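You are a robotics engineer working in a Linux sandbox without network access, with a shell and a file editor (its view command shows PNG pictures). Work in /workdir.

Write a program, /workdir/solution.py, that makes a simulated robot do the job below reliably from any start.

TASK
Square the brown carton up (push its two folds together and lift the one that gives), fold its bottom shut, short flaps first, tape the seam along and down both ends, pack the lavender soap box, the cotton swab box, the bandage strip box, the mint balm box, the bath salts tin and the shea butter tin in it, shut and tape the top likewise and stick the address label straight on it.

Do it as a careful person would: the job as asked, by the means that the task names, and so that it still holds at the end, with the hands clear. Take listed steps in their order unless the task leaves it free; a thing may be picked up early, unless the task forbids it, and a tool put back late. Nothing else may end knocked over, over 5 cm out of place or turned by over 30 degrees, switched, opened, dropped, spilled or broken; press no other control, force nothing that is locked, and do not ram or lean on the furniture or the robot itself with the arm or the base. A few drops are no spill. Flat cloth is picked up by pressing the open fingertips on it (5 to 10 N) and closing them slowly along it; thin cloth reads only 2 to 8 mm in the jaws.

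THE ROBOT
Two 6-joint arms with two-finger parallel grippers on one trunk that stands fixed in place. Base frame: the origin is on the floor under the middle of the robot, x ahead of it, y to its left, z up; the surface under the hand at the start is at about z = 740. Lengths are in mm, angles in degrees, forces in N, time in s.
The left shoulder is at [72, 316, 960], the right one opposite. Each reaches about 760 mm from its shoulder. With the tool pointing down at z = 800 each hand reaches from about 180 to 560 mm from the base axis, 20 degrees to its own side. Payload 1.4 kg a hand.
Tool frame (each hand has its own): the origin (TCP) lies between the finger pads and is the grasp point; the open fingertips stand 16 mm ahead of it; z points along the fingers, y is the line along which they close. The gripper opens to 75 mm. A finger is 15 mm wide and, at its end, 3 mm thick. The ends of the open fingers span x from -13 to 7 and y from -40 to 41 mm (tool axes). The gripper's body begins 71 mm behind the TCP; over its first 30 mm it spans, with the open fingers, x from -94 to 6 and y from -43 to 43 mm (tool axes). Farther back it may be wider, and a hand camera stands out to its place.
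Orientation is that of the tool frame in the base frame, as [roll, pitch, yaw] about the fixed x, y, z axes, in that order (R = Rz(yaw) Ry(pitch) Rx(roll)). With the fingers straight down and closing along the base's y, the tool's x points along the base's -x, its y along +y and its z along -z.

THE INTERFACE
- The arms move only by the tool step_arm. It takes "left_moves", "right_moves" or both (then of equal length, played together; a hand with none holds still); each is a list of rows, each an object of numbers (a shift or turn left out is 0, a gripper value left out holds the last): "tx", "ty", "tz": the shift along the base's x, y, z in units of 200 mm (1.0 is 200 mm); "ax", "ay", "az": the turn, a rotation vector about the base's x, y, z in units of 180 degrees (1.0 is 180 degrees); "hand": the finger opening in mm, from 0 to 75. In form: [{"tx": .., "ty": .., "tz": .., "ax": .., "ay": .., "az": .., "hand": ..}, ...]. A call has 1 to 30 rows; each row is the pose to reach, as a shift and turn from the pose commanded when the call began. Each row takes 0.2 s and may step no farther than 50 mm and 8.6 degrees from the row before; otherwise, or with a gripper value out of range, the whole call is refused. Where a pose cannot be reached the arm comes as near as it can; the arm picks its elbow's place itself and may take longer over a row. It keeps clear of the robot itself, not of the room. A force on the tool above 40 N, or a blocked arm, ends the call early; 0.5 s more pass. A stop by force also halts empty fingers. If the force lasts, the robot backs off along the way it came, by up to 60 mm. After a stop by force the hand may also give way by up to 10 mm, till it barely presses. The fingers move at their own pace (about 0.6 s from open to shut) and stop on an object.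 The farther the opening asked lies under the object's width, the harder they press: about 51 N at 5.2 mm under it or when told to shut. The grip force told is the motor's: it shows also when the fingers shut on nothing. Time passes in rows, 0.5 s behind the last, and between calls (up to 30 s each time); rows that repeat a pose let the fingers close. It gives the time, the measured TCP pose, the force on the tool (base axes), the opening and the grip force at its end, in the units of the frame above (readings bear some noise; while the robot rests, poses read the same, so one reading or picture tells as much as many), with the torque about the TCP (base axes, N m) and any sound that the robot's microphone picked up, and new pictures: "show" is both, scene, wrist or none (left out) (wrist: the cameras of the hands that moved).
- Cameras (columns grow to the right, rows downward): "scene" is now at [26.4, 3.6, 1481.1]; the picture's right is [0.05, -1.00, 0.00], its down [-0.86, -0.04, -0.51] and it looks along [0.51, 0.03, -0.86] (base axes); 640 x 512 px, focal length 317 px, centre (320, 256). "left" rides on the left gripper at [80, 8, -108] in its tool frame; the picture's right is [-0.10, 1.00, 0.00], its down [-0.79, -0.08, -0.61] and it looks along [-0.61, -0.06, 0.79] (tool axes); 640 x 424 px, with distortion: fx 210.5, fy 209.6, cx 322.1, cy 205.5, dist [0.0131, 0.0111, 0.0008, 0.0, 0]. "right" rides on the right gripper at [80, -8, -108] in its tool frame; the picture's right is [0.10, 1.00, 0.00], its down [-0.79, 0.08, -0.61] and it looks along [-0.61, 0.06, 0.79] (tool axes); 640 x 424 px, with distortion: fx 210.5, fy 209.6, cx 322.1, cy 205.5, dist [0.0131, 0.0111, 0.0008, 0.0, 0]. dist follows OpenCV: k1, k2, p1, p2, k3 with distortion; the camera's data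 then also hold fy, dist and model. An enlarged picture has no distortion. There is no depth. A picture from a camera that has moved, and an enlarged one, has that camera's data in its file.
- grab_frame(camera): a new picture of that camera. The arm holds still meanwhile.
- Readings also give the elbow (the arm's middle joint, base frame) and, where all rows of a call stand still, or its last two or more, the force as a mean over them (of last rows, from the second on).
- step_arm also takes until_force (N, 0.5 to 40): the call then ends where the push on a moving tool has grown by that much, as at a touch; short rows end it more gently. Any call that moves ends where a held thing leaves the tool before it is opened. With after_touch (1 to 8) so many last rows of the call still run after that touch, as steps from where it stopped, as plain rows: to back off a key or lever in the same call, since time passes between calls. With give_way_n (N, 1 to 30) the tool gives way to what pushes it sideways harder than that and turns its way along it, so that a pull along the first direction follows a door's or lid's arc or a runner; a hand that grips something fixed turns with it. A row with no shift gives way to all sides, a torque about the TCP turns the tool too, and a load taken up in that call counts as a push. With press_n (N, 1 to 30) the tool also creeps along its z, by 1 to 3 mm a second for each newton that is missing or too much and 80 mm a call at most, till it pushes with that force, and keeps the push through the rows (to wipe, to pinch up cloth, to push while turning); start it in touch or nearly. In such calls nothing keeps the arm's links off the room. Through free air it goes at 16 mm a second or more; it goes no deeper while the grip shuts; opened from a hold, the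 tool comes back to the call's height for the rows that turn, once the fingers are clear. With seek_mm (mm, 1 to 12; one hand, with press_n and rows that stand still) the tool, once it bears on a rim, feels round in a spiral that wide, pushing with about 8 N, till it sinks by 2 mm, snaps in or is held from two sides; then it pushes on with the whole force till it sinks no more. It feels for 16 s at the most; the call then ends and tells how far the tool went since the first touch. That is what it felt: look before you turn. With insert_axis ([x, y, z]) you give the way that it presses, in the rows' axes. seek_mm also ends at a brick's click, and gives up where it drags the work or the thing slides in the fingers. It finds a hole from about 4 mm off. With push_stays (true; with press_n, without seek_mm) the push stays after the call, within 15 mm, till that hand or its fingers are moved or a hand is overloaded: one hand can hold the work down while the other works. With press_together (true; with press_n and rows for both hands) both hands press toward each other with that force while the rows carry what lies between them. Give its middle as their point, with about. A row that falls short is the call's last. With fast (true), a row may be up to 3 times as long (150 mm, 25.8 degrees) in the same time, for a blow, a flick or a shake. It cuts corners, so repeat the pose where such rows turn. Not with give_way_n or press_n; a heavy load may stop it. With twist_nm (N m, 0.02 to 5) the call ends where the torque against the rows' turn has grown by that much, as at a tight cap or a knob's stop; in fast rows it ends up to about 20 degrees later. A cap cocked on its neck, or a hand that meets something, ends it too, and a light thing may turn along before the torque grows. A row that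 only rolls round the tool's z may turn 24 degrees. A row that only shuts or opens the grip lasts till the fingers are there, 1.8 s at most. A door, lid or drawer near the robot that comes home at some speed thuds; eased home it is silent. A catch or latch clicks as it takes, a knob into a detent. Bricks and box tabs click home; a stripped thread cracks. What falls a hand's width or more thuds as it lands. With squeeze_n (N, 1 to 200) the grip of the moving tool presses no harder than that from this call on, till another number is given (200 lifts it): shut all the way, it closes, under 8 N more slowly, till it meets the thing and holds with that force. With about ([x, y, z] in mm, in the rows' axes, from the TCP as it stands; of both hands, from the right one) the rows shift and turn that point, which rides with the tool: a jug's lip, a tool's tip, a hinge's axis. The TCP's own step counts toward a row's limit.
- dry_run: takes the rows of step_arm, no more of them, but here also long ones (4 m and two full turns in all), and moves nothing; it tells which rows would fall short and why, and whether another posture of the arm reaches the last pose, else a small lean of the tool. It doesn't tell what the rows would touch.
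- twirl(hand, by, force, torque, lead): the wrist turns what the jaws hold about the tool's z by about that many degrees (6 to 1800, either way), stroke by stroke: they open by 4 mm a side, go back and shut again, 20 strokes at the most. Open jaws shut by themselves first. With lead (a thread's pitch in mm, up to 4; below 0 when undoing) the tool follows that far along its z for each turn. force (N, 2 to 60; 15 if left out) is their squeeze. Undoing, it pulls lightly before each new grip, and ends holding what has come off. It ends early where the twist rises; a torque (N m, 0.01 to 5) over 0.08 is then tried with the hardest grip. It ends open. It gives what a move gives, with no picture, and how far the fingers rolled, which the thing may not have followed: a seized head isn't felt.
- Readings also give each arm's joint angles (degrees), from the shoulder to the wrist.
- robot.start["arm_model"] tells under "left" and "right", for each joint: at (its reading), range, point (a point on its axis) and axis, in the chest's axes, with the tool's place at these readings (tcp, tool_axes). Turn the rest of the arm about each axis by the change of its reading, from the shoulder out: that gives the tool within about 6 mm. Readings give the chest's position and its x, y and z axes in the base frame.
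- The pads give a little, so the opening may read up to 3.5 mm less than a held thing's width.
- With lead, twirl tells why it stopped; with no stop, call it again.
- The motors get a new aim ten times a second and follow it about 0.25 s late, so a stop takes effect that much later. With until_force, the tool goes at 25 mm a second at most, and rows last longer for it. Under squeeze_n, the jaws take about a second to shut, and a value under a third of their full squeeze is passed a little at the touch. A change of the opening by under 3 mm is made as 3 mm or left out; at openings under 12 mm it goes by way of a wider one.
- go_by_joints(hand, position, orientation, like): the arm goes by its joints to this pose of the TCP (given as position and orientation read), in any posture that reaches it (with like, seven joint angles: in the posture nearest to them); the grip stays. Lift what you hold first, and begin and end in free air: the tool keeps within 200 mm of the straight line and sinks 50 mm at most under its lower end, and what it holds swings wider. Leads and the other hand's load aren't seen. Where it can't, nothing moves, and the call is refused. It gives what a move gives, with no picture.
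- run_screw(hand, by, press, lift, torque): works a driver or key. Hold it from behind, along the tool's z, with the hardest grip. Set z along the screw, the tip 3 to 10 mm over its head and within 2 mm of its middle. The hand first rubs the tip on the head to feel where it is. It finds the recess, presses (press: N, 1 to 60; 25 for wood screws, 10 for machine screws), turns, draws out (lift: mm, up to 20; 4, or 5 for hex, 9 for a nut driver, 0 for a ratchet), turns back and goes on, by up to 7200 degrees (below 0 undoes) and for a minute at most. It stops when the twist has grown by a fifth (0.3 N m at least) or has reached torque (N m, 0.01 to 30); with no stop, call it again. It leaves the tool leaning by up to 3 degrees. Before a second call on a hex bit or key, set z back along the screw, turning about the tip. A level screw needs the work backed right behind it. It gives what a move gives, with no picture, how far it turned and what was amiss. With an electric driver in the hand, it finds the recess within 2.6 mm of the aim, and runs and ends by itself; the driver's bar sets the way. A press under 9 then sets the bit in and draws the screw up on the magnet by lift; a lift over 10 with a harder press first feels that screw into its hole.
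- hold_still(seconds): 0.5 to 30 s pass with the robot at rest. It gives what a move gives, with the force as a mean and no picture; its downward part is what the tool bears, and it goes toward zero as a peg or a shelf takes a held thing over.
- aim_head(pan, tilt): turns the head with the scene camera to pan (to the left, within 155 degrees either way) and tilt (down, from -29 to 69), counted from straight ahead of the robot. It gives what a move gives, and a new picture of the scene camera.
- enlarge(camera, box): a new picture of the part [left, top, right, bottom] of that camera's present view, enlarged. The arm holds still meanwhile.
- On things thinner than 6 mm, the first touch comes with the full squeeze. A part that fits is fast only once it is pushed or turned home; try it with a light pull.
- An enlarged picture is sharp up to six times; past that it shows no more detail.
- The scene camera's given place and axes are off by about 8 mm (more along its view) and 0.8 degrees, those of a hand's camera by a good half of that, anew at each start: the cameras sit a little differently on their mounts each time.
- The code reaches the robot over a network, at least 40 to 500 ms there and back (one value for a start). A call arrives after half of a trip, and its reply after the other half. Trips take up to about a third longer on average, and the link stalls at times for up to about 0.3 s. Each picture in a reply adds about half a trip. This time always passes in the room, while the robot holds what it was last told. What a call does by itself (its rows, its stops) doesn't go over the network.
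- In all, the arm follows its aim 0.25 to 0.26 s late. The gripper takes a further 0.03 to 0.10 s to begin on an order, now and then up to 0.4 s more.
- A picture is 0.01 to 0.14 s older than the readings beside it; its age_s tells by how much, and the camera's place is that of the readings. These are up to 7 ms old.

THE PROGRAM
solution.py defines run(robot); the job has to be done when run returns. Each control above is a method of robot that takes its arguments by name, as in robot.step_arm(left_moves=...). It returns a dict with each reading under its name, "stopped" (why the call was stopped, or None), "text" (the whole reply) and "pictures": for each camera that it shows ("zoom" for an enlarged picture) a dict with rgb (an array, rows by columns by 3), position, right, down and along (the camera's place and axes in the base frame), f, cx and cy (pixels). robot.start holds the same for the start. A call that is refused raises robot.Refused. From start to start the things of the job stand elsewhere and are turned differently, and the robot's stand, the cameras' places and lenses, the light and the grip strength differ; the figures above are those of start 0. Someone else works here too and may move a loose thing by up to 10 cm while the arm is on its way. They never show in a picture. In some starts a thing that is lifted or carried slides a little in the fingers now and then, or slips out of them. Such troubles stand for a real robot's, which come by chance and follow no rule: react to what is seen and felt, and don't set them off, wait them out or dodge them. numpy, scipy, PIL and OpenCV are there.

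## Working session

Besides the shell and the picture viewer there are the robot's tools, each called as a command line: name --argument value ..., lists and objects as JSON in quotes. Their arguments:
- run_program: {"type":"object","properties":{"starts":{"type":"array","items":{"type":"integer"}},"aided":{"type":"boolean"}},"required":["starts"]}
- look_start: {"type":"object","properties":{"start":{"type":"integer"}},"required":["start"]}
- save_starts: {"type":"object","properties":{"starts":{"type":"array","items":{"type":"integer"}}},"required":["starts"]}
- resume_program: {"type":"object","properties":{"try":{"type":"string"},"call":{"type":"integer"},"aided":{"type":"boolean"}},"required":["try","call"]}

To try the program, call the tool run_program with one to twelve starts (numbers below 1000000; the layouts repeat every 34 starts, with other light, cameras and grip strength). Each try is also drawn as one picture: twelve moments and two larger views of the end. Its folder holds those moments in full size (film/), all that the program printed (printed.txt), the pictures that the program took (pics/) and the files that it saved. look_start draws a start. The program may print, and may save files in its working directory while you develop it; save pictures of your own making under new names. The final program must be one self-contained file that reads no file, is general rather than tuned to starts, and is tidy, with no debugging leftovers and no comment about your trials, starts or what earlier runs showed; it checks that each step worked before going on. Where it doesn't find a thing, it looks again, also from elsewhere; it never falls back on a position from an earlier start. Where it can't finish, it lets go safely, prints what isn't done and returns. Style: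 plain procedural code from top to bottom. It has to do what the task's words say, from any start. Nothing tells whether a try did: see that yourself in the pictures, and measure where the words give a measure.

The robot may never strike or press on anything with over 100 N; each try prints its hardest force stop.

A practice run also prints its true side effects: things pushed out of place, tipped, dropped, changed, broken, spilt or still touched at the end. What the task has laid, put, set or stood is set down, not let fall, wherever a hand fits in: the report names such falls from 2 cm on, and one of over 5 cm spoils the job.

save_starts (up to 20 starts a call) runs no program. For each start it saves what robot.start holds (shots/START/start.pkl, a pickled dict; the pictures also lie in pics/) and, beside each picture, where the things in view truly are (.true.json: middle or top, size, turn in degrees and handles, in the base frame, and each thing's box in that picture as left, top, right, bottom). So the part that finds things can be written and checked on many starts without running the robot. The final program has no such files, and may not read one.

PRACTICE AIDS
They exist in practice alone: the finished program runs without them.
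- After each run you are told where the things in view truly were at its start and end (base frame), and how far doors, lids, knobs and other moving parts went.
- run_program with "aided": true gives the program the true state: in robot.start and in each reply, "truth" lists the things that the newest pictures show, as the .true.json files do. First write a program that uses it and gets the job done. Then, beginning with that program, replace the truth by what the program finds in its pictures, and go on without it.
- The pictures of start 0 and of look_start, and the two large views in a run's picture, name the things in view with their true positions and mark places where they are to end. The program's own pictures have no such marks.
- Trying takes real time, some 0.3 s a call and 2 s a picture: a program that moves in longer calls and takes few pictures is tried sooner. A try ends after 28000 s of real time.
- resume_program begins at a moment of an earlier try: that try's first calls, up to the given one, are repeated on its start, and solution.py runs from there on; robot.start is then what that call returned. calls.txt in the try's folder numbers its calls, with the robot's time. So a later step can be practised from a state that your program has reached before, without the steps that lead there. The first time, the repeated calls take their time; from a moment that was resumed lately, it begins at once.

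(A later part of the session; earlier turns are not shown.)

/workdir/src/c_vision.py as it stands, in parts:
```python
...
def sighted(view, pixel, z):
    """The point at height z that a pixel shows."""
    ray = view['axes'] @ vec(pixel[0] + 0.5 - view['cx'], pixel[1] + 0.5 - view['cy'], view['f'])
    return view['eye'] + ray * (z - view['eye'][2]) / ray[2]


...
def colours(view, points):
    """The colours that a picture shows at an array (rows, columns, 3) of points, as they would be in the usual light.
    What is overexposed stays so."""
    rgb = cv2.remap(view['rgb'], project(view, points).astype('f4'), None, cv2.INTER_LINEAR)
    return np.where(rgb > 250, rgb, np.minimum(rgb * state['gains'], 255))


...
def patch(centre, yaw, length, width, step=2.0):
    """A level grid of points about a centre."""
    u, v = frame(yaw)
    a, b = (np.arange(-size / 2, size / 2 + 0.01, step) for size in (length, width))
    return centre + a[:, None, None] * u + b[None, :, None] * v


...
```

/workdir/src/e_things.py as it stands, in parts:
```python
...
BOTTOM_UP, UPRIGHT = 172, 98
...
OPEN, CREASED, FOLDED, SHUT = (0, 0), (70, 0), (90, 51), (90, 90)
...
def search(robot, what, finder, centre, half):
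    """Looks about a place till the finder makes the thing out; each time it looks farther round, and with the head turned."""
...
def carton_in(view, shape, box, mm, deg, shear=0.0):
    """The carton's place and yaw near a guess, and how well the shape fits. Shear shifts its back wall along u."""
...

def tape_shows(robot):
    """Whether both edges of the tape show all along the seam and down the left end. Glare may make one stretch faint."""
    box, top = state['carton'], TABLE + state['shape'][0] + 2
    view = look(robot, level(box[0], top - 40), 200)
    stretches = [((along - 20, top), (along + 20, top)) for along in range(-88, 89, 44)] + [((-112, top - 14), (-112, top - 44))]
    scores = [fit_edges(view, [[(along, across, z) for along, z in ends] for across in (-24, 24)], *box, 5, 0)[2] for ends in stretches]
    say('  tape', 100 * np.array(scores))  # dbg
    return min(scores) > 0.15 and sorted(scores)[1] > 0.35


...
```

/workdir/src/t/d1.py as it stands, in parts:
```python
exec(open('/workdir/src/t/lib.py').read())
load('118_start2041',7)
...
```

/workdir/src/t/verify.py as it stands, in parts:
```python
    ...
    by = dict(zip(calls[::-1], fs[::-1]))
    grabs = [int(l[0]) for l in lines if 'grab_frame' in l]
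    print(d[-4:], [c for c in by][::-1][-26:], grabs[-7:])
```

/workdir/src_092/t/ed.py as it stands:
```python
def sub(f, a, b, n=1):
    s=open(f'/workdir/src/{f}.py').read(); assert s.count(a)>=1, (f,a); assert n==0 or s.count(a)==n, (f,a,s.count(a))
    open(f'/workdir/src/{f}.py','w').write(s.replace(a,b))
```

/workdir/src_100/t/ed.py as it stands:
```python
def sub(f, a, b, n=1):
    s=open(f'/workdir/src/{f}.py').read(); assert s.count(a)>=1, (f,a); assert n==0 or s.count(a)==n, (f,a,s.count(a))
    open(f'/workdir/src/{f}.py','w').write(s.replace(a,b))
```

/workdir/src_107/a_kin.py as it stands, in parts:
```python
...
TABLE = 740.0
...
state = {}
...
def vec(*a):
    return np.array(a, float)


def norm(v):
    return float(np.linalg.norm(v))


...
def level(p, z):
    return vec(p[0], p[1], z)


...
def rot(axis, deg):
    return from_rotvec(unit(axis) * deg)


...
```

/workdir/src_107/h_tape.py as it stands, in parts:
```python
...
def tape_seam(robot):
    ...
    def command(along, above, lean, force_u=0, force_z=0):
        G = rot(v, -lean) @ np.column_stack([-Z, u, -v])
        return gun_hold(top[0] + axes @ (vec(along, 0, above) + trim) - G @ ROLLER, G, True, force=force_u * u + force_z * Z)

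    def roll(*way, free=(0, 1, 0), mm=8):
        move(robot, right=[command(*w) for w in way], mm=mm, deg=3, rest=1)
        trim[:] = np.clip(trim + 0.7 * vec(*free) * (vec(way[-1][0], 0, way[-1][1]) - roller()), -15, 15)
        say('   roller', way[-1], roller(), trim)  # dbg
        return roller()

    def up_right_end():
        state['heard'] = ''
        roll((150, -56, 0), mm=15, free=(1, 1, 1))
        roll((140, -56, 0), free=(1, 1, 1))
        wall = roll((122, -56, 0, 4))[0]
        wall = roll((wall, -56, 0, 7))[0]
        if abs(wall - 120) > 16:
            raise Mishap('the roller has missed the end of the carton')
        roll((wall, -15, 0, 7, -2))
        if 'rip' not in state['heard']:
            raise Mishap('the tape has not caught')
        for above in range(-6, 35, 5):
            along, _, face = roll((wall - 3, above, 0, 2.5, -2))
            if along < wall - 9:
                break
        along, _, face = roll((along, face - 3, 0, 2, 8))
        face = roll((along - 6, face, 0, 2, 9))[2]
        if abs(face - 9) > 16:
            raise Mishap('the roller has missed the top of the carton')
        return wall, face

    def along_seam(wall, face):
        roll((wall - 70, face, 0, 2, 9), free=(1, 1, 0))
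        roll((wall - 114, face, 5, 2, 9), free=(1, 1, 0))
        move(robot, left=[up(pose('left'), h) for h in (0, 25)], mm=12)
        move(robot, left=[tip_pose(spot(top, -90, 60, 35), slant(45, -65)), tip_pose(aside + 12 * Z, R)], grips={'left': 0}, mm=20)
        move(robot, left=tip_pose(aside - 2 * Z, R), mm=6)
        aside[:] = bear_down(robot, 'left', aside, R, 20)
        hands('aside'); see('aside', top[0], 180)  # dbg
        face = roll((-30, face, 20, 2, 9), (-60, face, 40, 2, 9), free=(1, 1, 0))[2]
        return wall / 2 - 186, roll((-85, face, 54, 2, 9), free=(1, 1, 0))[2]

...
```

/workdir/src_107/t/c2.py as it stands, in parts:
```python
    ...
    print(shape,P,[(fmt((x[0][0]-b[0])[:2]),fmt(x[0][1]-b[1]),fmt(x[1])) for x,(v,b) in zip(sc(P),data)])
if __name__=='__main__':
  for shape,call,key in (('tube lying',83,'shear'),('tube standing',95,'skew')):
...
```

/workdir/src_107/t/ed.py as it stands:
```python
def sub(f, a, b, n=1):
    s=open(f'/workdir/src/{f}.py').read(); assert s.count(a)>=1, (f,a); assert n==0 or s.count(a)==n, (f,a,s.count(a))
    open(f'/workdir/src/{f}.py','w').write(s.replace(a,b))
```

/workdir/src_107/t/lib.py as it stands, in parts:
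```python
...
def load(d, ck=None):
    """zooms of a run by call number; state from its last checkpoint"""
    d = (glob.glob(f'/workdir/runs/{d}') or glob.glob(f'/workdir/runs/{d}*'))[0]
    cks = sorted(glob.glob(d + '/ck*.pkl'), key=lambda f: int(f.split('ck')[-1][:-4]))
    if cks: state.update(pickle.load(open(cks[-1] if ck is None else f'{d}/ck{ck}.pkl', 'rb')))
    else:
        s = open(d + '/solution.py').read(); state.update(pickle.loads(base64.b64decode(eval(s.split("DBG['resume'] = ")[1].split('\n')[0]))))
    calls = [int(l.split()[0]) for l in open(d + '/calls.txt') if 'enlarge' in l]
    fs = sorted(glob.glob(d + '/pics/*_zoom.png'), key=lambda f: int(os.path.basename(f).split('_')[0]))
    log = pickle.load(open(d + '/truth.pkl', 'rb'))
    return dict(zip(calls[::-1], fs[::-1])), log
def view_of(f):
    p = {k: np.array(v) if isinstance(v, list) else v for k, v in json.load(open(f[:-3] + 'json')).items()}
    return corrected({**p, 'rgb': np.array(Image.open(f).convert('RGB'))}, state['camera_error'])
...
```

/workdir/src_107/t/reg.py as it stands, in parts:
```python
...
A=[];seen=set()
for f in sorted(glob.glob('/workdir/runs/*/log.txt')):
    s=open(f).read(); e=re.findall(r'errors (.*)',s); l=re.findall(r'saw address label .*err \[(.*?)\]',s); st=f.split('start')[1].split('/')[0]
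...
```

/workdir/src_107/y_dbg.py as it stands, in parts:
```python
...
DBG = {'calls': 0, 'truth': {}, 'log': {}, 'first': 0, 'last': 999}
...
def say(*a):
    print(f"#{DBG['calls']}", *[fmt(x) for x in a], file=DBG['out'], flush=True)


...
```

```bash
cd /workdir; grep -H "  tape \[" runs/*/log.txt | sed 's#runs/##; s#/log.txt:# #' | awk '{m=999; for(i=4;i<=NF;i++){x=$i; gsub(/[\[\]]/,"",x); if(x+0<m)m=x+0}; print m, $0}' | sort -n | head -14; grep -H "  tape \[" runs/*/log.txt | wc -l; grep -n "def carton_in" -A16 src/e_things.py; grep -n "def taping_place" -A6 src/*.py; grep -n "def closing_place" -A6 src/*.py;  grep -n "def begin" -A10 src/*.py; grep -n "def bring_to" -A14 src/*.py
```

```text
6 100_start147 #510   tape [16.6 6 6.6 31.1 51 68.3]
29.1 106_start150 #587   tape [62.5 58.6 53.6 29.1 58.4 68.2]
29.2 106_start150 #653   tape [63.4 58.6 54.6 29.2 56 70.2]
30 106_start150 #669   tape [63.1 58.9 54.8 30 55.5 70.2]
33.3 118_start3108 #521   tape [63.5 60.4 56.9 33.3 57.1 68.6]
37.2 106_start148 #506   tape [70.9 69.2 61.9 37.2 57 72.4]
37.5 086_start16 #486   tape [72.1 68.5 60 37.5 62.2 69.8]
39.8 092_start110 #472   tape [64.2 58.5 39.8 59.3 65.8 74.8]
40.8 107_start168 #511   tape [74.2 72.6 64.1 40.8 60.6 70.3]
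41.2 107_start163 #524   tape [54.4 52.6 41.2 61.8 67.6 74.8]
41.8 107_start165 #490   tape [71.8 69.4 64.9 41.8 56.8 71]
43.2 106_start153 #521   tape [65 62.3 43.2 63.5 68.4 69.7]
43.3 087_start1 #595   tape [75.6 71.2 67.2 43.3 56.4 71.5]
43.3 087_start28 #476   tape [73.6 71.5 65 43.3 62.2 74]
78
144:def carton_in(view, shape, box, mm, deg, shear=0.0):
145-    """The carton's place and yaw near a guess, and how well the shape fits. Shear shifts its back wall along u."""
146-    for reach in ((mm, deg), (4, 2)):
147-        edges = np.array(carton_edges(view, box, shape))
148-        edges[..., 0] += shear * (edges[..., 2] - TABLE if shape in LYING else edges[..., 1]) / WIDTH
149-        place, yaw, score = fit_edges(view, edges, *box, *reach)
150-        box = level(place, TABLE), yaw
151-    return box, score
152-
153-
154-def find_carton(robot, *shapes, mm=50, deg=16):
155-    """Looks where the carton has got to and which of some shapes it has, and keeps both in mind."""
156-    def merit(fit):
157-        return fit[1] / CLEAR[fit[2] if fit[2] in LYING else fit[2][1]]
158-
159-    def finder(view, more):
160-        fits = [(*carton_in(view, shape, state['carton'], mm + more / 2, deg + more / 5, shear), shape)
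src/g_shut.py:122:def taping_place():
src/g_shut.py-123-    place = closing_place()[0]
src/g_shut.py-124-    return place, np.interp(place[1], [-30, 25], [-38, -30])
src/g_shut.py-125-
src/g_shut.py-126-
src/f_square.py:110:def closing_place():
src/f_square.py-111-    """Where the carton stands best for shutting it, clear of the card, the boards and the table's edge."""
src/f_square.py-112-    label = state['label'][0]
src/f_square.py-113-    return vec(np.clip(470, label[0] - 100, label[0] - 5), max(-30, label[1] + 342), TABLE), -66
src/f_square.py-114-
src/f_square.py-115-
src/b_motion.py:28:def begin(robot):
src/b_motion.py-29-    state.update(now=robot.start, errors={hand: AS_READ for hand in SIDE}, camera_error=np.zeros(6), gains=1, heard='', doubted=(Z, 0))
src/b_motion.py-30-    state['aim'] = {hand: motor_angles(hand) for hand in SIDE}
src/b_motion.py-31-
src/b_motion.py-32-
src/b_motion.py-33-def wait(robot, seconds):
src/b_motion.py-34-    state['now'] = robot.hold_still(seconds=seconds)
src/b_motion.py-35-
src/b_motion.py-36-
src/b_motion.py-37-def play(robot, rows, grips=None, **options):
src/b_motion.py-38-    """Sends true poses, a list for each hand, in calls of 30 rows at most."""
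src/g_shut.py:111:def bring_to(robot, goal, mm=15):
src/g_shut.py-112-    for _ in range(3):
src/g_shut.py-113-        if close_to(state['carton'], goal, mm, 4):
src/g_shut.py-114-            return
src/g_shut.py-115-        twist(robot, goal)
src/g_shut.py-116-        find_carton(robot)
src/g_shut.py-117-        say('goal', *goal)  # dbg
src/g_shut.py-118-    if not close_to(state['carton'], goal, 2 * mm, 8):
src/g_shut.py-119-        raise Trouble('the carton does not slide')
src/g_shut.py-120-
src/g_shut.py-121-
src/g_shut.py-122-def taping_place():
src/g_shut.py-123-    place = closing_place()[0]
src/g_shut.py-124-    return place, np.interp(place[1], [-30, 25], [-38, -30])
src/g_shut.py-125-
```

```bash
cd /workdir; grep -n "roller \[-30\|roller \[-60\|roller \[-85\|aside  \|roller \[[0-9.]* [0-9.]* 5 2 9" runs/107_start158/log.txt runs/118_start3108/log.txt | cut -c1-220
```

```text
runs/107_start158/log.txt:100:#209    roller [5.3 9.2 5 2 9] [0.3 -0.3 8.3] [9.2 -0.2 -0.8]
runs/107_start158/log.txt:101:#214 aside  | l p[414 56 917] e[26 -33 39] a[-11 -9 -4] F[0 -0 22] g0 | r p[428 -42 1107] e[5 1 24] a[3 -5 -1] F[3 -0 6] g22
runs/107_start158/log.txt:104:#216    roller [-60 9.2 40 2 9] [-62.3 4.8 6.3] [10.8 -3.6 -0.8]
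runs/107_start158/log.txt:106:#217    roller [-85 6.3 54 2 9] [-84.2 3.3 6.8] [10.2 -5.8 -0.8]
runs/107_start158/log.txt:275:#503    roller [7.4 9.6 5 2 9] [4 -1.2 9] [10.4 2.3 0.4]
runs/107_start158/log.txt:276:#508 aside  | l p[417 59 845] e[27 -34 38] a[-11 -9 -4] F[0 0 22] g0 | r p[432 -41 1033] e[6 1 24] a[3 -4 -0] F[1 -0 5] g22
runs/107_start158/log.txt:279:#510    roller [-60 9.6 40 2 9] [-62.3 4.5 6.9] [12 -0.9 0.4]
runs/107_start158/log.txt:281:#511    roller [-85 6.9 54 2 9] [-83.5 6 7.4] [11 -5.1 0.4]
runs/118_start3108/log.txt:107:#216    roller [2 10.5 5 2 9] [-3.5 0.6 9.8] [10.9 -0.3 0.9]
runs/118_start3108/log.txt:108:#221 aside  | l p[476 59 919] e[25 -32 42] a[-11 -9 -4] F[1 -1 23] g0 | r p[488 -36 1108] e[6 1 23] a[3 -4 -1] F[2 -1 5] g22
runs/118_start3108/log.txt:111:#223    roller [-60 10.5 40 2 9] [-60.5 3 7.1] [11.3 -2.5 0.9]
runs/118_start3108/log.txt:113:#224    roller [-85 7.1 54 2 9] [-82.7 3.3 6] [9.7 -4.8 0.9]
runs/118_start3108/log.txt:269:#484    roller [3.7 10.5 5 2 9] [-0.8 -0.6 9.8] [10.9 0.8 1.7]
runs/118_start3108/log.txt:270:#489 aside  | l p[480 59 845] e[27 -33 41] a[-11 -9 -4] F[1 0 22] g0 | r p[490 -38 1034] e[6 1 22] a[3 -4 -1] F[3 -1 4] g22
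runs/118_start3108/log.txt:273:#491    roller [-60 10.5 40 2 9] [-61.5 5.3 7.1] [12 -2.9 1.7]
runs/118_start3108/log.txt:275:#492    roller [-85 7.1 54 2 9] [-83.5 2 6.4] [11 -4.3 1.7]
```

```bash
cd /workdir; cat > src/t/tp.py <<'E'
exec(open('/workdir/src/t/lib.py').read())
import re
from multiprocessing import Pool
def zooms(d):
    calls = [int(l.split()[0]) for l in open(d + '/calls.txt') if 'enlarge' in l]
    fs = sorted(glob.glob(d + '/pics/*_zoom.png'), key=lambda f: int(os.path.basename(f).split('_')[0]))
    return dict(zip(calls[::-1], fs[::-1]))
jobs = []
for d in sorted(glob.glob('/workdir/runs/*')):
    if os.path.exists(d + '/log.txt'):
        if not glob.glob(d + '/ck*.pkl'): continue
        L = open(d + '/log.txt').read().splitlines()
        for i, l in enumerate(L):
            if '  tape [' in l:
                m = re.search(r'saw \((\d+), .*?\)\) \[(\S+) (\S+)\] (\S+)', L[i - 1])
                c = int(l.split()[0][1:])
                if m and c in zooms(d): jobs.append((d, c, zooms(d)[c], int(m[1]), (vec(float(m[2]), float(m[3]), TABLE), float(m[4]))))
    elif os.path.basename(d)[:3] in ('109', '120', '121', '122', '123', '124'):
        z = zooms(d); lines = [l.split() for l in open(d + '/calls.txt')]
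        grabs = [int(l[0]) for l in lines if 'grab_frame' in l]
        for g in grabs:
            nxt = sorted(c for c in z if c > g)
            if nxt and 44 <= nxt[0] - g <= 54 and not any(g < h < nxt[0] for h in grabs):
                jobs.append((d, nxt[1], z[nxt[1]], BOTTOM_UP if g < 260 else UPRIGHT, None))
def one(job):
    d, c, f, h, box = job
    begin_state = dict(camera_error=np.zeros(6), gains=1); state.update(begin_state)
    if box is not None:
        state['camera_error'] = pickle.load(open(sorted(glob.glob(d + '/ck*.pkl'))[-1], 'rb'))['camera_error']
    view = view_of(f)
    if box is None:
        mid = sighted(view, vec(view['rgb'].shape[1] / 2, view['rgb'].shape[0] / 2), TABLE + h - 38)
        box, score = carton_in(view, (h, SHUT), (level(mid, TABLE), -38), 40, 14)
    top = TABLE + h + 2
    return os.path.basename(d), c, colours(view, patch(level(box[0], top), box[1], 216, 112))
if __name__ == '__main__':
    with Pool(8) as p: out = p.map(one, jobs)
    pickle.dump(out, open('/workdir/src/t/tapes.pkl', 'wb')); print(len(out))
E
nproc; time python3 src/t/tp.py
cat > src/t/tp2.py <<'E'
import pickle, numpy as np, cv2
from PIL import Image, ImageDraw
out = pickle.load(open('/workdir/src/t/tapes.pkl', 'rb'))
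res = []
for n, c, rgb in out:
    L = np.log(cv2.blur(rgb.astype('f4'), (1, 5)) + 1)
    m = L.shape[1] // 2
    band = [np.median(L[:, s], 1) for s in (slice(m - 9, m - 2), slice(m + 3, m + 10))]
    side = [np.median(L[:, s], 1) for s in (slice(m - 24, m - 16), slice(m + 17, m + 25))]
    dist = np.array([np.linalg.norm(b - s, axis=1) for b, s in zip(band, side)]).max(0)[4:-4]
    res.append((dist.min(), n, c, 2 * (dist.argmin() + 4) - 108, (dist < 0.06).sum(), rgb))
res.sort(key=lambda r: r[0])
for r in res[:24]: print(f'{r[0]:.3f}', *r[1:5])
W = Image.new('RGB', (12 * 120, 2 * 240))
for i, r in enumerate(res[:24]):
    W.paste(Image.fromarray(r[5].astype('u1')).resize((114, 218)), (i % 12 * 120, i // 12 * 240 + 14)); ImageDraw.Draw(W).text((i % 12 * 120, i // 12 * 240), f'{r[1][:3]}/{r[1][9:]}:{r[2]} {r[0]:.2f}', fill='yellow')
W.save('/workdir/pics/m.png')
E
python3 src/t/tp2.py
```

```text
2
115
0.006 100_start147 510 42 60
0.015 107_start161 247 -72 12
0.027 092_start108 480 90 6
0.033 087_start1 595 52 4
0.035 106_start150 653 46 3
0.035 106_start150 669 46 4
0.045 120_start5001 540 -52 5
0.046 106_start150 587 46 4
0.047 120_start5009 453 62 3
0.049 120_start5010 448 56 3
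0.056 086_start16 486 36 1
0.058 107_start165 490 54 2
0.061 118_start3108 521 48 0
0.062 086_start21 458 -48 0
0.065 092_start108 224 68 0
0.067 106_start154 516 72 0
0.072 092_start110 472 16 0
0.076 106_start151 248 60 0
0.077 086_start33 552 96 0
0.081 106_start151 507 80 0
0.086 106_start148 506 42 0
0.088 120_start5009 227 44 0
0.091 087_start1 224 38 0
0.093 086_start0 465 62 0
real	0m6.837s
user	0m11.521s
sys	0m1.090s
```

View /workdir/pics/m.png

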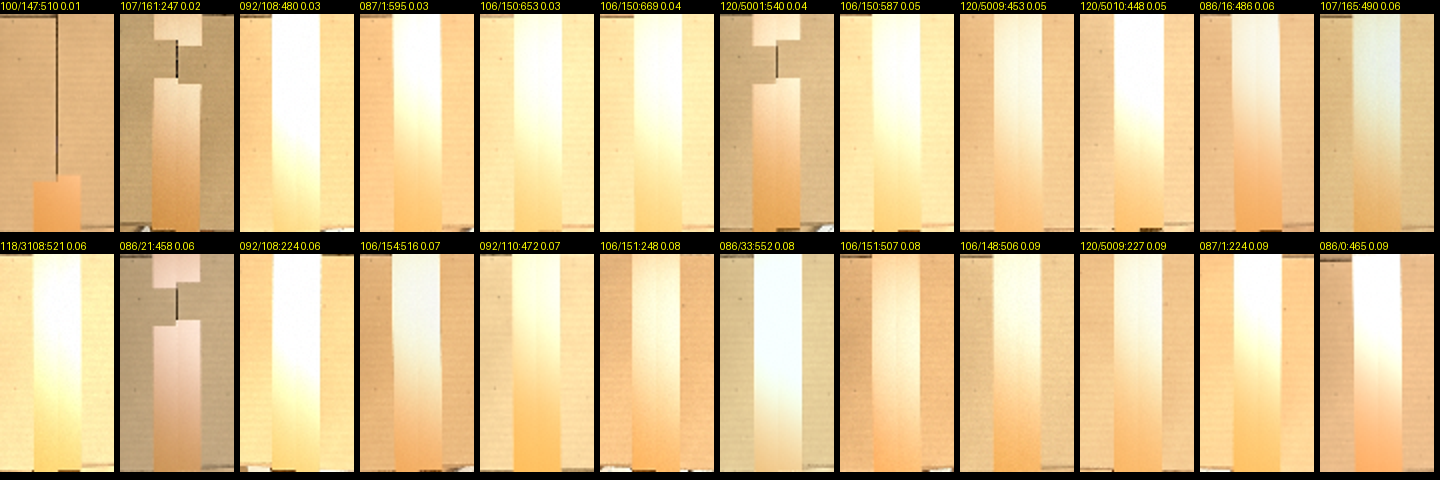

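```bash
cd /workdir; awk '{c=substr($1,2)+0} c>=205 && c<=247' runs/107_start161/log.txt | cut -c1-200; echo; awk '{c=substr($1,2)+0} c>=418 && c<=440' runs/086_start21/log.txt | cut -c1-200; echo; sed -n 98,112p runs/107_start158/log.txt | cut -c1-200
```

```text
#205    roller [116.3 4 0 2.5 -2] [112 -0.1 11.9] [1.8 -5.1 1.4]
#206    roller [116.3 9 0 2.5 -2] [101 -3.9 14.7] [1.8 -2.4 1.4]
#207   !!  rip
#207    roller [101 11.7 0 2 8] [87 -5 11.1] [1.8 1.1 1.4]
#208   !!  rip
#208    roller [81 11.1 0 2 9] [71.5 -0.3 10.8] [1.8 1.3 1.4]
#209   !!  rip
#209    roller [49.3 10.8 0 2 9] [40.9 -0.2 10.4] [7.7 1.4 1.4]
#210   !!  rip
#210    roller [5.3 10.8 5 2 9] [2 0 9.9] [10 1.4 1.4]
#215 aside  | l p[429 59 918] e[24 -32 39] a[-11 -8 -4] F[-0 -0 22] g0 | r p[447 -40 1108] e[6 -0 22] a[3 -4 -1] F[2 -0 6] g22
#216 aside c[374 -85 864] y-38.0 t90 bbf=90 lbf=90 lw=88 fbf=90 rbf=90
#217   !!  rip, rip
#217    roller [-60 10.8 40 2 9] [-60.3 4.7 7.9] [10.2 -1.9 1.4]
#218    roller [-85 7.9 54 2 9] [-83.7 4 7.1] [9.3 -4.7 1.4]
#219   !!  snap, rip
#219    roller [-100.4 7.1 54 2 8] [-101.1 2.1 7.2] [9.7 -6.2 1.4]
#220    roller [-106.4 7.1 54 1 6] [-102.9 -0.7 8.2] [9.7 -5.7 1.4]
#221    roller [-111.4 7.1 54 1 6] [-106.8 -1.6 8.5] [9.7 -4.6 1.4]
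#222    roller [-116.4 7.1 54 1 6] [-110.8 -1.2 8.5] [9.7 -3.8 1.4]
#223    roller [-121.4 7.1 54 1 6] [-127.9 -6.7 -12.9] [9.7 0.9 1.4]
#224    roller [-128.4 -16.9 54 0 1] [-125.4 0.9 -22.1] [9.7 0.3 5]
#226   !!  rip
#226    roller [-126.4 -16.9 54 -4 1] [-121.2 0 -19.7] [9.7 0.3 7]
#227   !!  rip
#227    roller [-121.2 -16.9 54 -7 1] [-116 1.4 -16.2] [9.7 -0.7 7]
#228   !!  rip
#228    roller [-121.2 -62.9 52 -7 2] [-115.7 -1.6 -61.5] [9.7 0.4 7]
#229   !!  snap
#229    roller [-121.2 -62.9 44 -5 0] [-116.9 0.7 -60.2] [9.7 -0.1 7]
#235    lay 46 0.86
#236    lay 39 0.51
#237    lay 32 0.85
#238    lay 25 0.51
#239    lay 18 0.36
#240    lay 11 1.00
#241    lay 4 2.45
#246   saw (172, (90, 90)) [426.1 -30.7] -37.0 score 1.02 0.94 0.94 err [5.9 -3.8] 1.0
#247   tape [77.3 73.1 71.8 52.5 65.1 63.2]

#418    roller [117.4 4 0 2.5 -2] [105.7 -2.8 13] [1 -4.8 1.7]
#419   !!  rip
#419    roller [105.7 10 0 2 8] [91.9 -6.8 9.3] [1 -0.1 1.7]
#420   !!  rip
#420    roller [85.9 9.3 0 2 9] [74.6 -1.5 8.9] [1 0.9 1.7]
#421   !!  rip
#421    roller [50.4 8.9 0 2 9] [39.7 0 8.6] [8.5 0.9 1.7]
#422   !!  rip
#422    roller [6.4 8.9 5 2 9] [2.3 -0.6 8.4] [11.3 1.4 1.7]
#427 aside  | l p[472 102 845] e[24 -31 37] a[-11 -7 -4] F[0 -0 22] g0 | r p[495 4 1033] e[5 1 22] a[3 -4 -1] F[3 -0 4] g22
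#428   !!  rip, rip
#428    roller [-60 8.9 40 2 9] [-60.3 3.2 5.3] [11.5 -0.9 1.7]
#429    roller [-85 5.3 54 2 9] [-83.4 3.4 4.5] [10.4 -3.3 1.7]
#430   !!  snap, rip
#430    roller [-99.8 4.5 54 2 8] [-98.2 2.4 4.9] [9.3 -4.9 1.7]
#431    roller [-105.8 4.5 54 1 6] [-101.5 -0 6.2] [9.3 -4.9 1.7]
#432    roller [-110.8 4.5 54 1 6] [-106.7 -1.1 6] [9.3 -4.2 1.7]
#433    roller [-115.8 4.5 54 1 6] [-111.6 -0.8 5.5] [9.3 -3.6 1.7]
#434    roller [-120.8 4.5 54 1 6] [-128.9 -12.1 -22.9] [9.3 4.9 1.7]
#435    roller [-127.8 -19.5 54 0 1] [-124.8 3.5 -26.4] [9.3 2.4 6.6]
#437   !!  rip
#437    roller [-125.8 -19.5 54 -4 1] [-120.3 1.2 -22.9] [9.3 1.6 9]
#438    roller [-120.3 -19.5 54 -7 1] [-115.8 1 -20.6] [9.3 0.9 9]
#439   !!  rip, snap, rip
#439    roller [-120.3 -65.5 52 -7 2] [-116.1 -2.2 -67.8] [9.3 2.4 9]
#440   !!  snap
#440    roller [-120.3 -65.5 44 -5 0] [-116.6 2.1 -63.7] [9.3 1 9]

#208    roller [49.3 9.2 0 2 9] [43.6 -0.6 9] [5.7 -0.4 -0.8]
#209   !!  rip
#209    roller [5.3 9.2 5 2 9] [0.3 -0.3 8.3] [9.2 -0.2 -0.8]
#214 aside  | l p[414 56 917] e[26 -33 39] a[-11 -9 -4] F[0 -0 22] g0 | r p[428 -42 1107] e[5 1 24] a[3 -5 -1] F[3 -0 6] g22
#215 aside c[358 -90 864] y-38.0 t90 bbf=90 lbf=90 fbf=90 lw=88 rbf=90
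#216   !!  rip, rip, rip, rip
#216    roller [-60 9.2 40 2 9] [-62.3 4.8 6.3] [10.8 -3.6 -0.8]
#217   !!  rip
#217    roller [-85 6.3 54 2 9] [-84.2 3.3 6.8] [10.2 -5.8 -0.8]
#218   !!  rip
#218    roller [-100.3 6.8 54 2 8] [-98.9 1.5 7.3] [9.3 -6.9 -0.8]
#219    roller [-106.3 6.8 54 1 6] [-102.3 -1.6 8.4] [9.3 -5.8 -0.8]
#220    roller [-111.3 6.8 54 1 6] [-105.6 -2.3 8.5] [9.3 -4.1 -0.8]
#221    roller [-116.3 6.8 54 1 6] [-110.2 -1.1 8.3] [9.3 -3.4 -0.8]
#222    roller [-121.3 6.8 54 1 6] [-128.8 -5.3 -13.3] [9.3 0.3 -0.8]
```

```bash
cd /workdir; python3 - <<'E'
import glob,re
rows=[]
for f in sorted(glob.glob('runs/*/log.txt')):
    if int(f[5:8])<86: continue
    L=open(f).read().splitlines()
    for i,l in enumerate(L):
        if 'roller [-60' in l:
            n=lambda s:[float(x) for x in re.findall(r'-?[\d.]+',s.split('roller')[1])]
            prev=[x for x in L[i-8:i] if 'roller' in x][-1]; nxt=[x for x in L[i+1:i+4] if 'roller' in x]
            if not nxt: continue
            a,b,c=n(prev),n(l),n(nxt[0])
            snd=[x.split('!!')[1].strip()[:60] for x in L[i-2:i+3] if '!!' in x]
            rows.append((b[7]-a[7],f[5:-8],l.split()[0],a[1],a[7],b[5],b[6],b[7],c[5],c[6],c[7],snd))
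rows.sort()
for r in rows[:8]+rows[-14:]: print(f'{r[0]:.1f}',*r[1:])
print(len(rows)); print([ (i,r[1:3]) for i,r in enumerate(rows) if r[1] in('107_start161','086_start21')])
E
```

```text
-3.8 107_start167 #217 12.2 11.4 -62.3 3.5 7.6 -82.3 2.8 6.5 ['rip, rip, rip', 'rip']
-3.2 106_start145 #507 11.9 11.1 -62.6 3.1 7.9 -81.3 3.0 6.6 ['rip, rip, rip, rip', 'rip']
-3.1 086_start21 #428 8.9 8.4 -60.3 3.2 5.3 -83.4 3.4 4.5 ['rip, rip', 'snap, rip']
-3.1 100_start147 #476 9.7 8.9 -59.1 3.6 5.8 -82.0 3.2 4.7 ['snap']
-3.0 086_start26 #235 10.5 9.6 -61.1 3.4 6.6 -82.8 3.0 5.8 ['rip, rip, rip', 'rip, rip']
-3.0 086_start26 #506 9.6 9.1 -61.1 2.5 6.1 -83.2 2.3 5.4 ['rip, rip, rip', 'rip, rip']
-3.0 087_start28 #192 10.7 10.5 -62.2 2.6 7.5 -80.9 2.8 6.7 ['rip, rip, rip', 'rip']
-3.0 092_start106 #236 12.5 11.8 -61.9 2.7 8.8 -81.9 3.1 7.6 ['rip, rip, rip', 'rip, rip']
-1.7 106_start156 #466 8.4 8.0 -60.0 3.7 6.3 -81.8 2.9 6.1 ['rip, rip, rip, rip', 'rip']
-1.7 092_start108 #450 10.2 9.6 -61.2 3.6 7.9 -81.7 3.7 7.2 ['rip, rip, rip, rip', 'rip']
-1.6 087_start1 #565 8.3 7.9 -60.2 5.0 6.3 -82.7 2.8 5.7 ['rip, rip, rip, rip', 'rip']
-1.6 106_start151 #217 11.3 10.2 -61.7 3.1 8.6 -83.0 2.3 7.5 ['rip, rip, rip, rip', 'rip']
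-1.5 087_start6 #212 10.3 9.4 -60.3 3.7 7.9 -83.9 3.3 8.3 ['rip, rip, rip', 'rip, rip']
-1.5 106_start150 #224 10.1 9.5 -60.7 3.5 8.0 -83.1 3.5 7.3 ['rip, rip, rip', 'rip, rip']
-1.5 106_start150 #557 9.9 8.9 -60.8 4.9 7.4 -82.2 3.7 7.0 ['rip, rip, rip, rip', 'rip']
-1.5 106_start156 #216 9.3 8.7 -59.3 3.8 7.2 -83.1 3.0 6.9 ['rip, rip, rip', 'rip, rip']
-1.4 092_start121 #432 9.4 8.7 -60.1 3.5 7.3 -82.4 2.8 6.6 ['rip, rip, rip, rip', 'rip']
-1.3 086_start0 #435 9.1 8.4 -58.6 2.4 7.1 -79.3 3.5 6.7 ['rip, rip, rip', 'rip']
-1.3 092_start121 #193 9.5 8.8 -59.8 4.0 7.5 -83.8 2.2 7.0 ['rip, rip, rip', 'rip, rip']
-1.1 106_start150 #623 9.4 8.9 -60.5 4.3 7.8 -82.8 2.9 7.0 ['rip, rip, rip', 'rip, rip']
-1.1 100_start126 #519 7.1 6.5 -60.2 7.0 5.4 -83.0 2.8 5.1 ['rip, rip, rip, rip', 'rip']
-0.5 086_start0 #191 6.5 6.2 -61.5 2.9 5.7 -81.8 1.3 4.9 ['rip, rip, rip, rip', 'rip']
76
[(2, ('086_start21', '#428')), (27, ('086_start21', '#200')), (52, ('107_start161', '#217')), (54, ('107_start161', '#484'))]
```

```bash
cd /workdir; cp -r src src_120; cd src; python3 - <<'E'
exec(open('t/ed.py').read())
sub('e_things', '''def tape_shows(robot):
    """Whether both edges of the tape show all along the seam and down the left end. Glare may make one stretch faint."""
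''', '''def slit_shows(view, lid):
    """How plainly the dark slit between the long flaps shows where it shows most, from 0 to 1."""
    grey = cv2.blur(colours(view, patch(*lid, 200, 24, 1)).mean(-1), (1, 5))
    darkness = 1 - grey.min(1) / np.median(grey, 1)
    return np.convolve(darkness, np.ones(12) / 12, 'valid').max()


def tape_shows(robot):
    """Whether the tape covers the slit, and both its edges show all along the seam and down the left end.
    Glare may make one stretch of them faint."""
''')
sub('e_things', '''    say('  tape', 100 * np.array(scores))  # dbg
    return min(scores) > 0.15 and sorted(scores)[1] > 0.35
''', '''    say('  tape', 100 * np.array(scores), slit_shows(view, (level(box[0], top), box[1])))  # dbg
    return min(scores) > 0.15 and sorted(scores)[1] > 0.35 and slit_shows(view, (level(box[0], top), box[1])) < 0.25
''')
E
cd ..; sed -e "s/return os.path.basename(d), c, colours.*/return slit_shows(view, (level(box[0], top), box[1])), os.path.basename(d), c/" -e "s/pickle.dump(out.*/out.sort(); print(len(out), [(round(float(a), 2), b, c) for a, b, c in out[-9:]], np.median([o[0] for o in out]))/" src/t/tp.py > src/t/tp3.py; python3 src/t/tp3.py; awk '{c=substr($1,2)+0} c>=455 && c<=480' runs/100_start147/log.txt | cut -c1-150; python3 src/mk.py from=107_start161:5 last=5
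```

```text
115 [(0.04, '106_start143', 247), (0.04, '109_start2021', 227), (0.04, '109_start2016', 228), (0.05, '107_start158', 247), (0.05, '106_start153', 248), (0.57, '120_start5001', 540), (0.71, '086_start21', 458), (0.72, '100_start147', 510), (0.83, '107_start161', 247)] 0.031760400046510505
#456 holding  | l p[404 30 852] e[23 -19 20] a[-5 -6 -0] F[-2 -0 21] g58
#458   hub [4.5 -10.3] 0.83
#459    roller [150 -56 0] [149.4 -1 -54.6] [0.4 0.7 -1]
#460    roller [140 -56 0] [138.8 -1.6 -59.1] [1.3 1.8 1.2]
#461   !!  rip
#461    roller [122 -56 0 4] [123.6 2 -55.6] [1.3 0.4 1.2]
#462    roller [123.6 -56 0 7] [120.8 1.7 -55.7] [1.3 -0.8 1.2]
#463    roller [120.8 -15 0 7 -2] [120.3 4.5 -9.8] [1.3 -3.9 1.2]
#464    roller [117.8 -6 0 2.5 -2] [120.1 4 3.8] [1.3 -6.7 1.2]
#465    roller [117.8 -1 0 2.5 -2] [115.6 1.3 9.9] [1.3 -7.6 1.2]
#466    roller [117.8 4 0 2.5 -2] [104.2 -2.6 12.8] [1.3 -5.9 1.2]
#467   !!  snap, rip
#467    roller [104.2 9.8 0 2 8] [89.9 -8.2 10.1] [1.3 -0.1 1.2]
#468   !!  rip
#468    roller [83.9 10.1 0 2 9] [71.9 -1.6 9.7] [1.3 1 1.2]
#469   !!  rip
#469    roller [50.8 9.7 0 2 9] [39.5 -1.6 9.4] [9.3 2.1 1.2]
#470    roller [6.8 9.7 5 2 9] [2.3 0.6 8.9] [12.4 1.7 1.2]
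#475 aside  | l p[478 62 845] e[25 -32 40] a[-11 -8 -4] F[1 -0 22] g0 | r p[495 -38 1033] e[6 1 22] a[3 -4 -1] F[2 -1 4] g22
#476   !!  snap
#476    roller [-60 9.7 40 2 9] [-59.1 3.6 5.8] [11.8 -0.9 1.2]
#477    roller [-85 5.8 54 2 9] [-82 3.2 4.7] [9.8 -3.1 1.2]
#478    roller [-99.6 4.7 54 2 8] [-98.1 1.9 5.2] [8.7 -4.4 1.2]
#479    roller [-105.6 4.7 54 1 6] [-103.1 -0.9 5.7] [8.7 -3.8 1.2]
#480    roller [-110.6 4.7 54 1 6] [-107 -0.7 6.1] [8.7 -3.3 1.2]
resume 107_start161 call 156
```

resume_program --try "107_start161" --call 156 --aided true

```text
start 161: the program ran to its end; ended at 528 s after 92 calls; force stops 0; side effects: none; picture: runs/121_start161/film.png
truly, at the start (base frame, mm): brown carton middle [318.0, -38.0, 742.0], turned -85.0 degrees; lavender soap box middle [360.0, 359.0, 763.0], turned 5.0 degrees; brown carton inside top [276.0, -41.0, 818.0], turned -85.0 degrees; cotton swab box middle [470.0, 369.0, 764.0], turned 5.0 degrees; bandage strip box middle [368.0, 275.0, 762.0], turned 5.0 degrees; mint balm box middle [477.0, 285.0, 766.0], turned 5.0 degrees; bath salts tin middle [375.0, 195.0, 773.0], turned 5.0 degrees; shea butter tin middle [485.0, 205.0, 766.0], turned 5.0 degrees; address label middle [430.0, -498.0, 824.0], turned -90.0 degrees; brown carton left bottom flap middle [233.0, -10.0, 748.0], turned to 0.0 degrees (shut 90.0, open 0.0); brown carton left wall middle [315.0, -3.0, 748.0], turned to 2.0 degrees (shut 90.0, open 0.0); brown carton front bottom flap middle [232.0, -45.0, 742.0], turned to 0.0 degrees (shut 90.0, open 0.0); brown carton left top flap middle [397.0, 4.0, 748.0], turned to 0.0 degrees (shut 90.0, open 0.0); brown carton front top flap middle [404.0, -31.0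, 742.0], turned to 0.0 degrees (shut 90.0, open 0.0); brown carton back bottom flap middle [244.0, -194.0, 751.0], turned to 0.0 degrees (shut 90.0, open 0.0); brown carton back wall middle [330.0, -187.0, 751.0], turned to 178.0 degrees (shut 90.0, open 0.0)
truly, at the end (base frame, mm): brown carton middle [374.0, -86.0, 864.0], turned -38.0 degrees; lavender soap box middle [360.0, 359.0, 763.0], turned 5.0 degrees; brown carton inside top [421.0, -25.0, 906.0], turned -38.0 degrees; cotton swab box middle [470.0, 369.0, 764.0], turned 5.0 degrees; bandage strip box middle [368.0, 275.0, 762.0], turned 5.0 degrees; mint balm box middle [477.0, 285.0, 766.0], turned 5.0 degrees; bath salts tin middle [375.0, 195.0, 773.0], turned 5.0 degrees; shea butter tin middle [485.0, 205.0, 766.0], turned 5.0 degrees; address label middle [430.0, -498.0, 824.0], turned -90.0 degrees; red tape gun middle [300.0, -446.0, 778.0], turned -89.0 degrees; label feeder middle [456.0, -498.0, 786.0], turned -90.0 degrees; packing work board middle [405.0, -435.0, 744.0], turned -90.0 degrees; toiletries work board middle [423.0, 275.0, 744.0], turned 5.0 degrees
truly, parts that move: brown carton left bottom flap turns from 90 (shut) to 0 (open) degrees: 0 at the start, 0 to 111.1 on the way, 90 at the end; brown carton left wall turns from 90 (shut) to 0 (open) degrees: 2 at the start, 2 to 135 on the way, 87.6 at the end; brown carton front bottom flap turns from 90 (shut) to 0 (open) degrees: 0 at the start, 0 to 90.3 on the way, 90.3 at the end; brown carton left top flap turns from 90 (shut) to 0 (open) degrees: 0 at the start, 0 to 3.8 on the way, 1 at the end; brown carton front top flap turns from 90 (shut) to 0 (open) degrees: 0 at the start, -0.6 to 1.2 on the way, 0.9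 at the end; brown carton back bottom flap turns from 90 (shut) to 0 (open) degrees: 0 at the start, -10.7 to 90.3 on the way, 90.3 at the end; brown carton back wall turns from 90 (shut) to 0 (open) degrees: 178 at the start, 45 to 178 on the way, 92.4 at the end; brown carton back top flap turns from 90 (shut) to 0 (open) degrees: 0 at the start, -1.1 to 2.7 on the way, 0.4 at the end
```

```bash
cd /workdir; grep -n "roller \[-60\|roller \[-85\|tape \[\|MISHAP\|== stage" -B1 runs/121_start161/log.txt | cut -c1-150
```

```text
1:#156 == stage 5 taping the bottom t=346
--
39-#216   !!  rip, rip, rip
40:#216    roller [-60 10 40 2 9] [-60.9 2.6 7.8] [11 -2.2 1]
41-#217   !!  rip, rip
42:#217    roller [-85 7.8 54 2 9] [-83.3 2.9 7.1] [9.8 -4.2 1]
--
66-#245   saw (172, (90, 90)) [425.8 -30.5] -37.0 score 1.01 0.90 0.90 err [5.6 -3.6] 1.0
67:#246   tape [76 76.3 73.5 51.5 65.1 63.5] 0.04
68:#247 == stage 6 turning it upright t=526
```

```bash
cd /workdir/src; python3 - <<'E'
exec(open('t/ed.py').read())
sub('h_tape', "roll((wall - 70, face, 0, 2, 9), free=(1, 1, 0))", "roll((wall - 70, face, 0, 2, 11), free=(1, 1, 0))")
sub('h_tape', "roll((wall - 114, face, 5, 2, 9), free=(1, 1, 0))", "roll((wall - 114, face, 5, 2, 11), free=(1, 1, 0))")
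sub('h_tape', "face = roll((along - 6, face, 0, 2, 9))[2]", "face = roll((along - 6, face, 0, 2, 10))[2]")
sub('h_tape', "roll((-30, face, 20, 2, 9), (-60, face, 40, 2, 9), free", "roll((-30, face, 20, 2, 12), (-60, face, 40, 2, 12), free")
sub('h_tape', "roll((-85, face, 54, 2, 9), free", "roll((-85, face, 54, 2, 11), free")
sub('h_tape', """        G = rot(v, -lean) @ np.column_stack([-Z, u, -v])
""", """        force_z = DBG['weak'] if 'weak' in DBG and force_z > 10 else force_z  # dbg
        G = rot(v, -lean) @ np.column_stack([-Z, u, -v])
""")
sub('e_things', """def tape_shows(robot):
    \"\"\"Whether the tape covers the slit, and both its edges show all along the seam and down the left end.
    Glare may make one stretch of them faint.\"\"\"
    box, top = state['carton'], TABLE + state['shape'][0] + 2
""", """def tape_shows(robot):
    \"\"\"Whether the tape covers the slit, and both its edges show all along the seam and down the left end.
    Glare may make one stretch of them faint.\"\"\"
    box, top = state['carton'], TABLE + state['shape'][0] + 2
    DBG.pop('weak', None)  # dbg
""")
E
echo "DBG['weak'] = 7.5" > x2.txt; cd ..; python3 src/mk.py from=107_start161:5 last=6 x2.txt
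```

```text
resume 107_start161 call 156
```

resume_program --try "107_start161" --call 156 --aided true

```text
start 161: the program ran to its end; ended at 629 s after 129 calls; force stops 0; side effects: none; picture: runs/122_start161/film.png
truly, at the start (base frame, mm): brown carton middle [318.0, -38.0, 742.0], turned -85.0 degrees; lavender soap box middle [360.0, 359.0, 763.0], turned 5.0 degrees; brown carton inside top [276.0, -41.0, 818.0], turned -85.0 degrees; cotton swab box middle [470.0, 369.0, 764.0], turned 5.0 degrees; bandage strip box middle [368.0, 275.0, 762.0], turned 5.0 degrees; mint balm box middle [477.0, 285.0, 766.0], turned 5.0 degrees; bath salts tin middle [375.0, 195.0, 773.0], turned 5.0 degrees; shea butter tin middle [485.0, 205.0, 766.0], turned 5.0 degrees; address label middle [430.0, -498.0, 824.0], turned -90.0 degrees; brown carton left bottom flap middle [233.0, -10.0, 748.0], turned to 0.0 degrees (shut 90.0, open 0.0); brown carton left wall middle [315.0, -3.0, 748.0], turned to 2.0 degrees (shut 90.0, open 0.0); brown carton front bottom flap middle [232.0, -45.0, 742.0], turned to 0.0 degrees (shut 90.0, open 0.0); brown carton left top flap middle [397.0, 4.0, 748.0], turned to 0.0 degrees (shut 90.0, open 0.0); brown carton front top flap middle [404.0, -31.0, 742.0], turned to 0.0 degrees (shut 90.0, open 0.0); brown carton back bottom flap middle [244.0, -194.0, 751.0], turned to 0.0 degrees (shut 90.0, open 0.0); brown carton back wall middle [330.0, -187.0, 751.0], turned to 178.0 degrees (shut 90.0, open 0.0)
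truly, at the end (base frame, mm): brown carton middle [402.0, -94.0, 790.0], turned -141.0 degrees; lavender soap box middle [360.0, 359.0, 763.0], turned 5.0 degrees; brown carton inside top [353.0, -35.0, 748.0], turned -141.0 degrees; cotton swab box middle [470.0, 369.0, 764.0], turned 5.0 degrees; bandage strip box middle [368.0, 275.0, 762.0], turned 5.0 degrees; mint balm box middle [477.0, 285.0, 766.0], turned 5.0 degrees; bath salts tin middle [375.0, 195.0, 773.0], turned 5.0 degrees; shea butter tin middle [485.0, 205.0, 766.0], turned 5.0 degrees; address label middle [430.0, -498.0, 824.0], turned -90.0 degrees; red tape gun middle [301.0, -447.0, 778.0], turned -89.0 degrees; label feeder middle [456.0, -498.0, 786.0], turned -90.0 degrees; packing work board middle [405.0, -435.0, 744.0], turned -90.0 degrees; toiletries work board middle [423.0, 275.0, 744.0], turned 5.0 degrees; brown carton right top flap middle [264.0, -107.0, 872.0], turned to 0.3 degrees (shut 90.0, open 0.0)
truly, parts that move: brown carton left bottom flap turns from 90 (shut) to 0 (open) degrees: 0 at the start, 0 to 90 on the way, 89.9 at the end; brown carton left wall turns from 90 (shut) to 0 (open) degrees: 2 at the start, 2 to 87.6 on the way, 87.6 at the end; brown carton front bottom flap turns from 90 (shut) to 0 (open) degrees: 0 at the start, 0 to 90.3 on the way, 90.2 at the end; brown carton left top flap turns from 90 (shut) to 0 (open) degrees: 0 at the start, 0 to 1 on the way, 0.4 at the end; brown carton front top flap turns from 90 (shut) to 0 (open) degrees: 0 at the start, -10.2 to 3.2 on the way, 1.1 at the end; brown carton back bottom flap turns from 90 (shut) to 0 (open) degrees: 0 at the start, 0 to 90.3 on the way, 90.3 at the end; brown carton back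 wall turns from 90 (shut) to 0 (open) degrees: 178 at the start, 92.4 to 178 on the way, 92.4 at the end; brown carton right wall turns from 90 (shut) to 0 (open) degrees: 87.6 at the start, 87.6 to 87.6 on the way, 87.6 at the end
```

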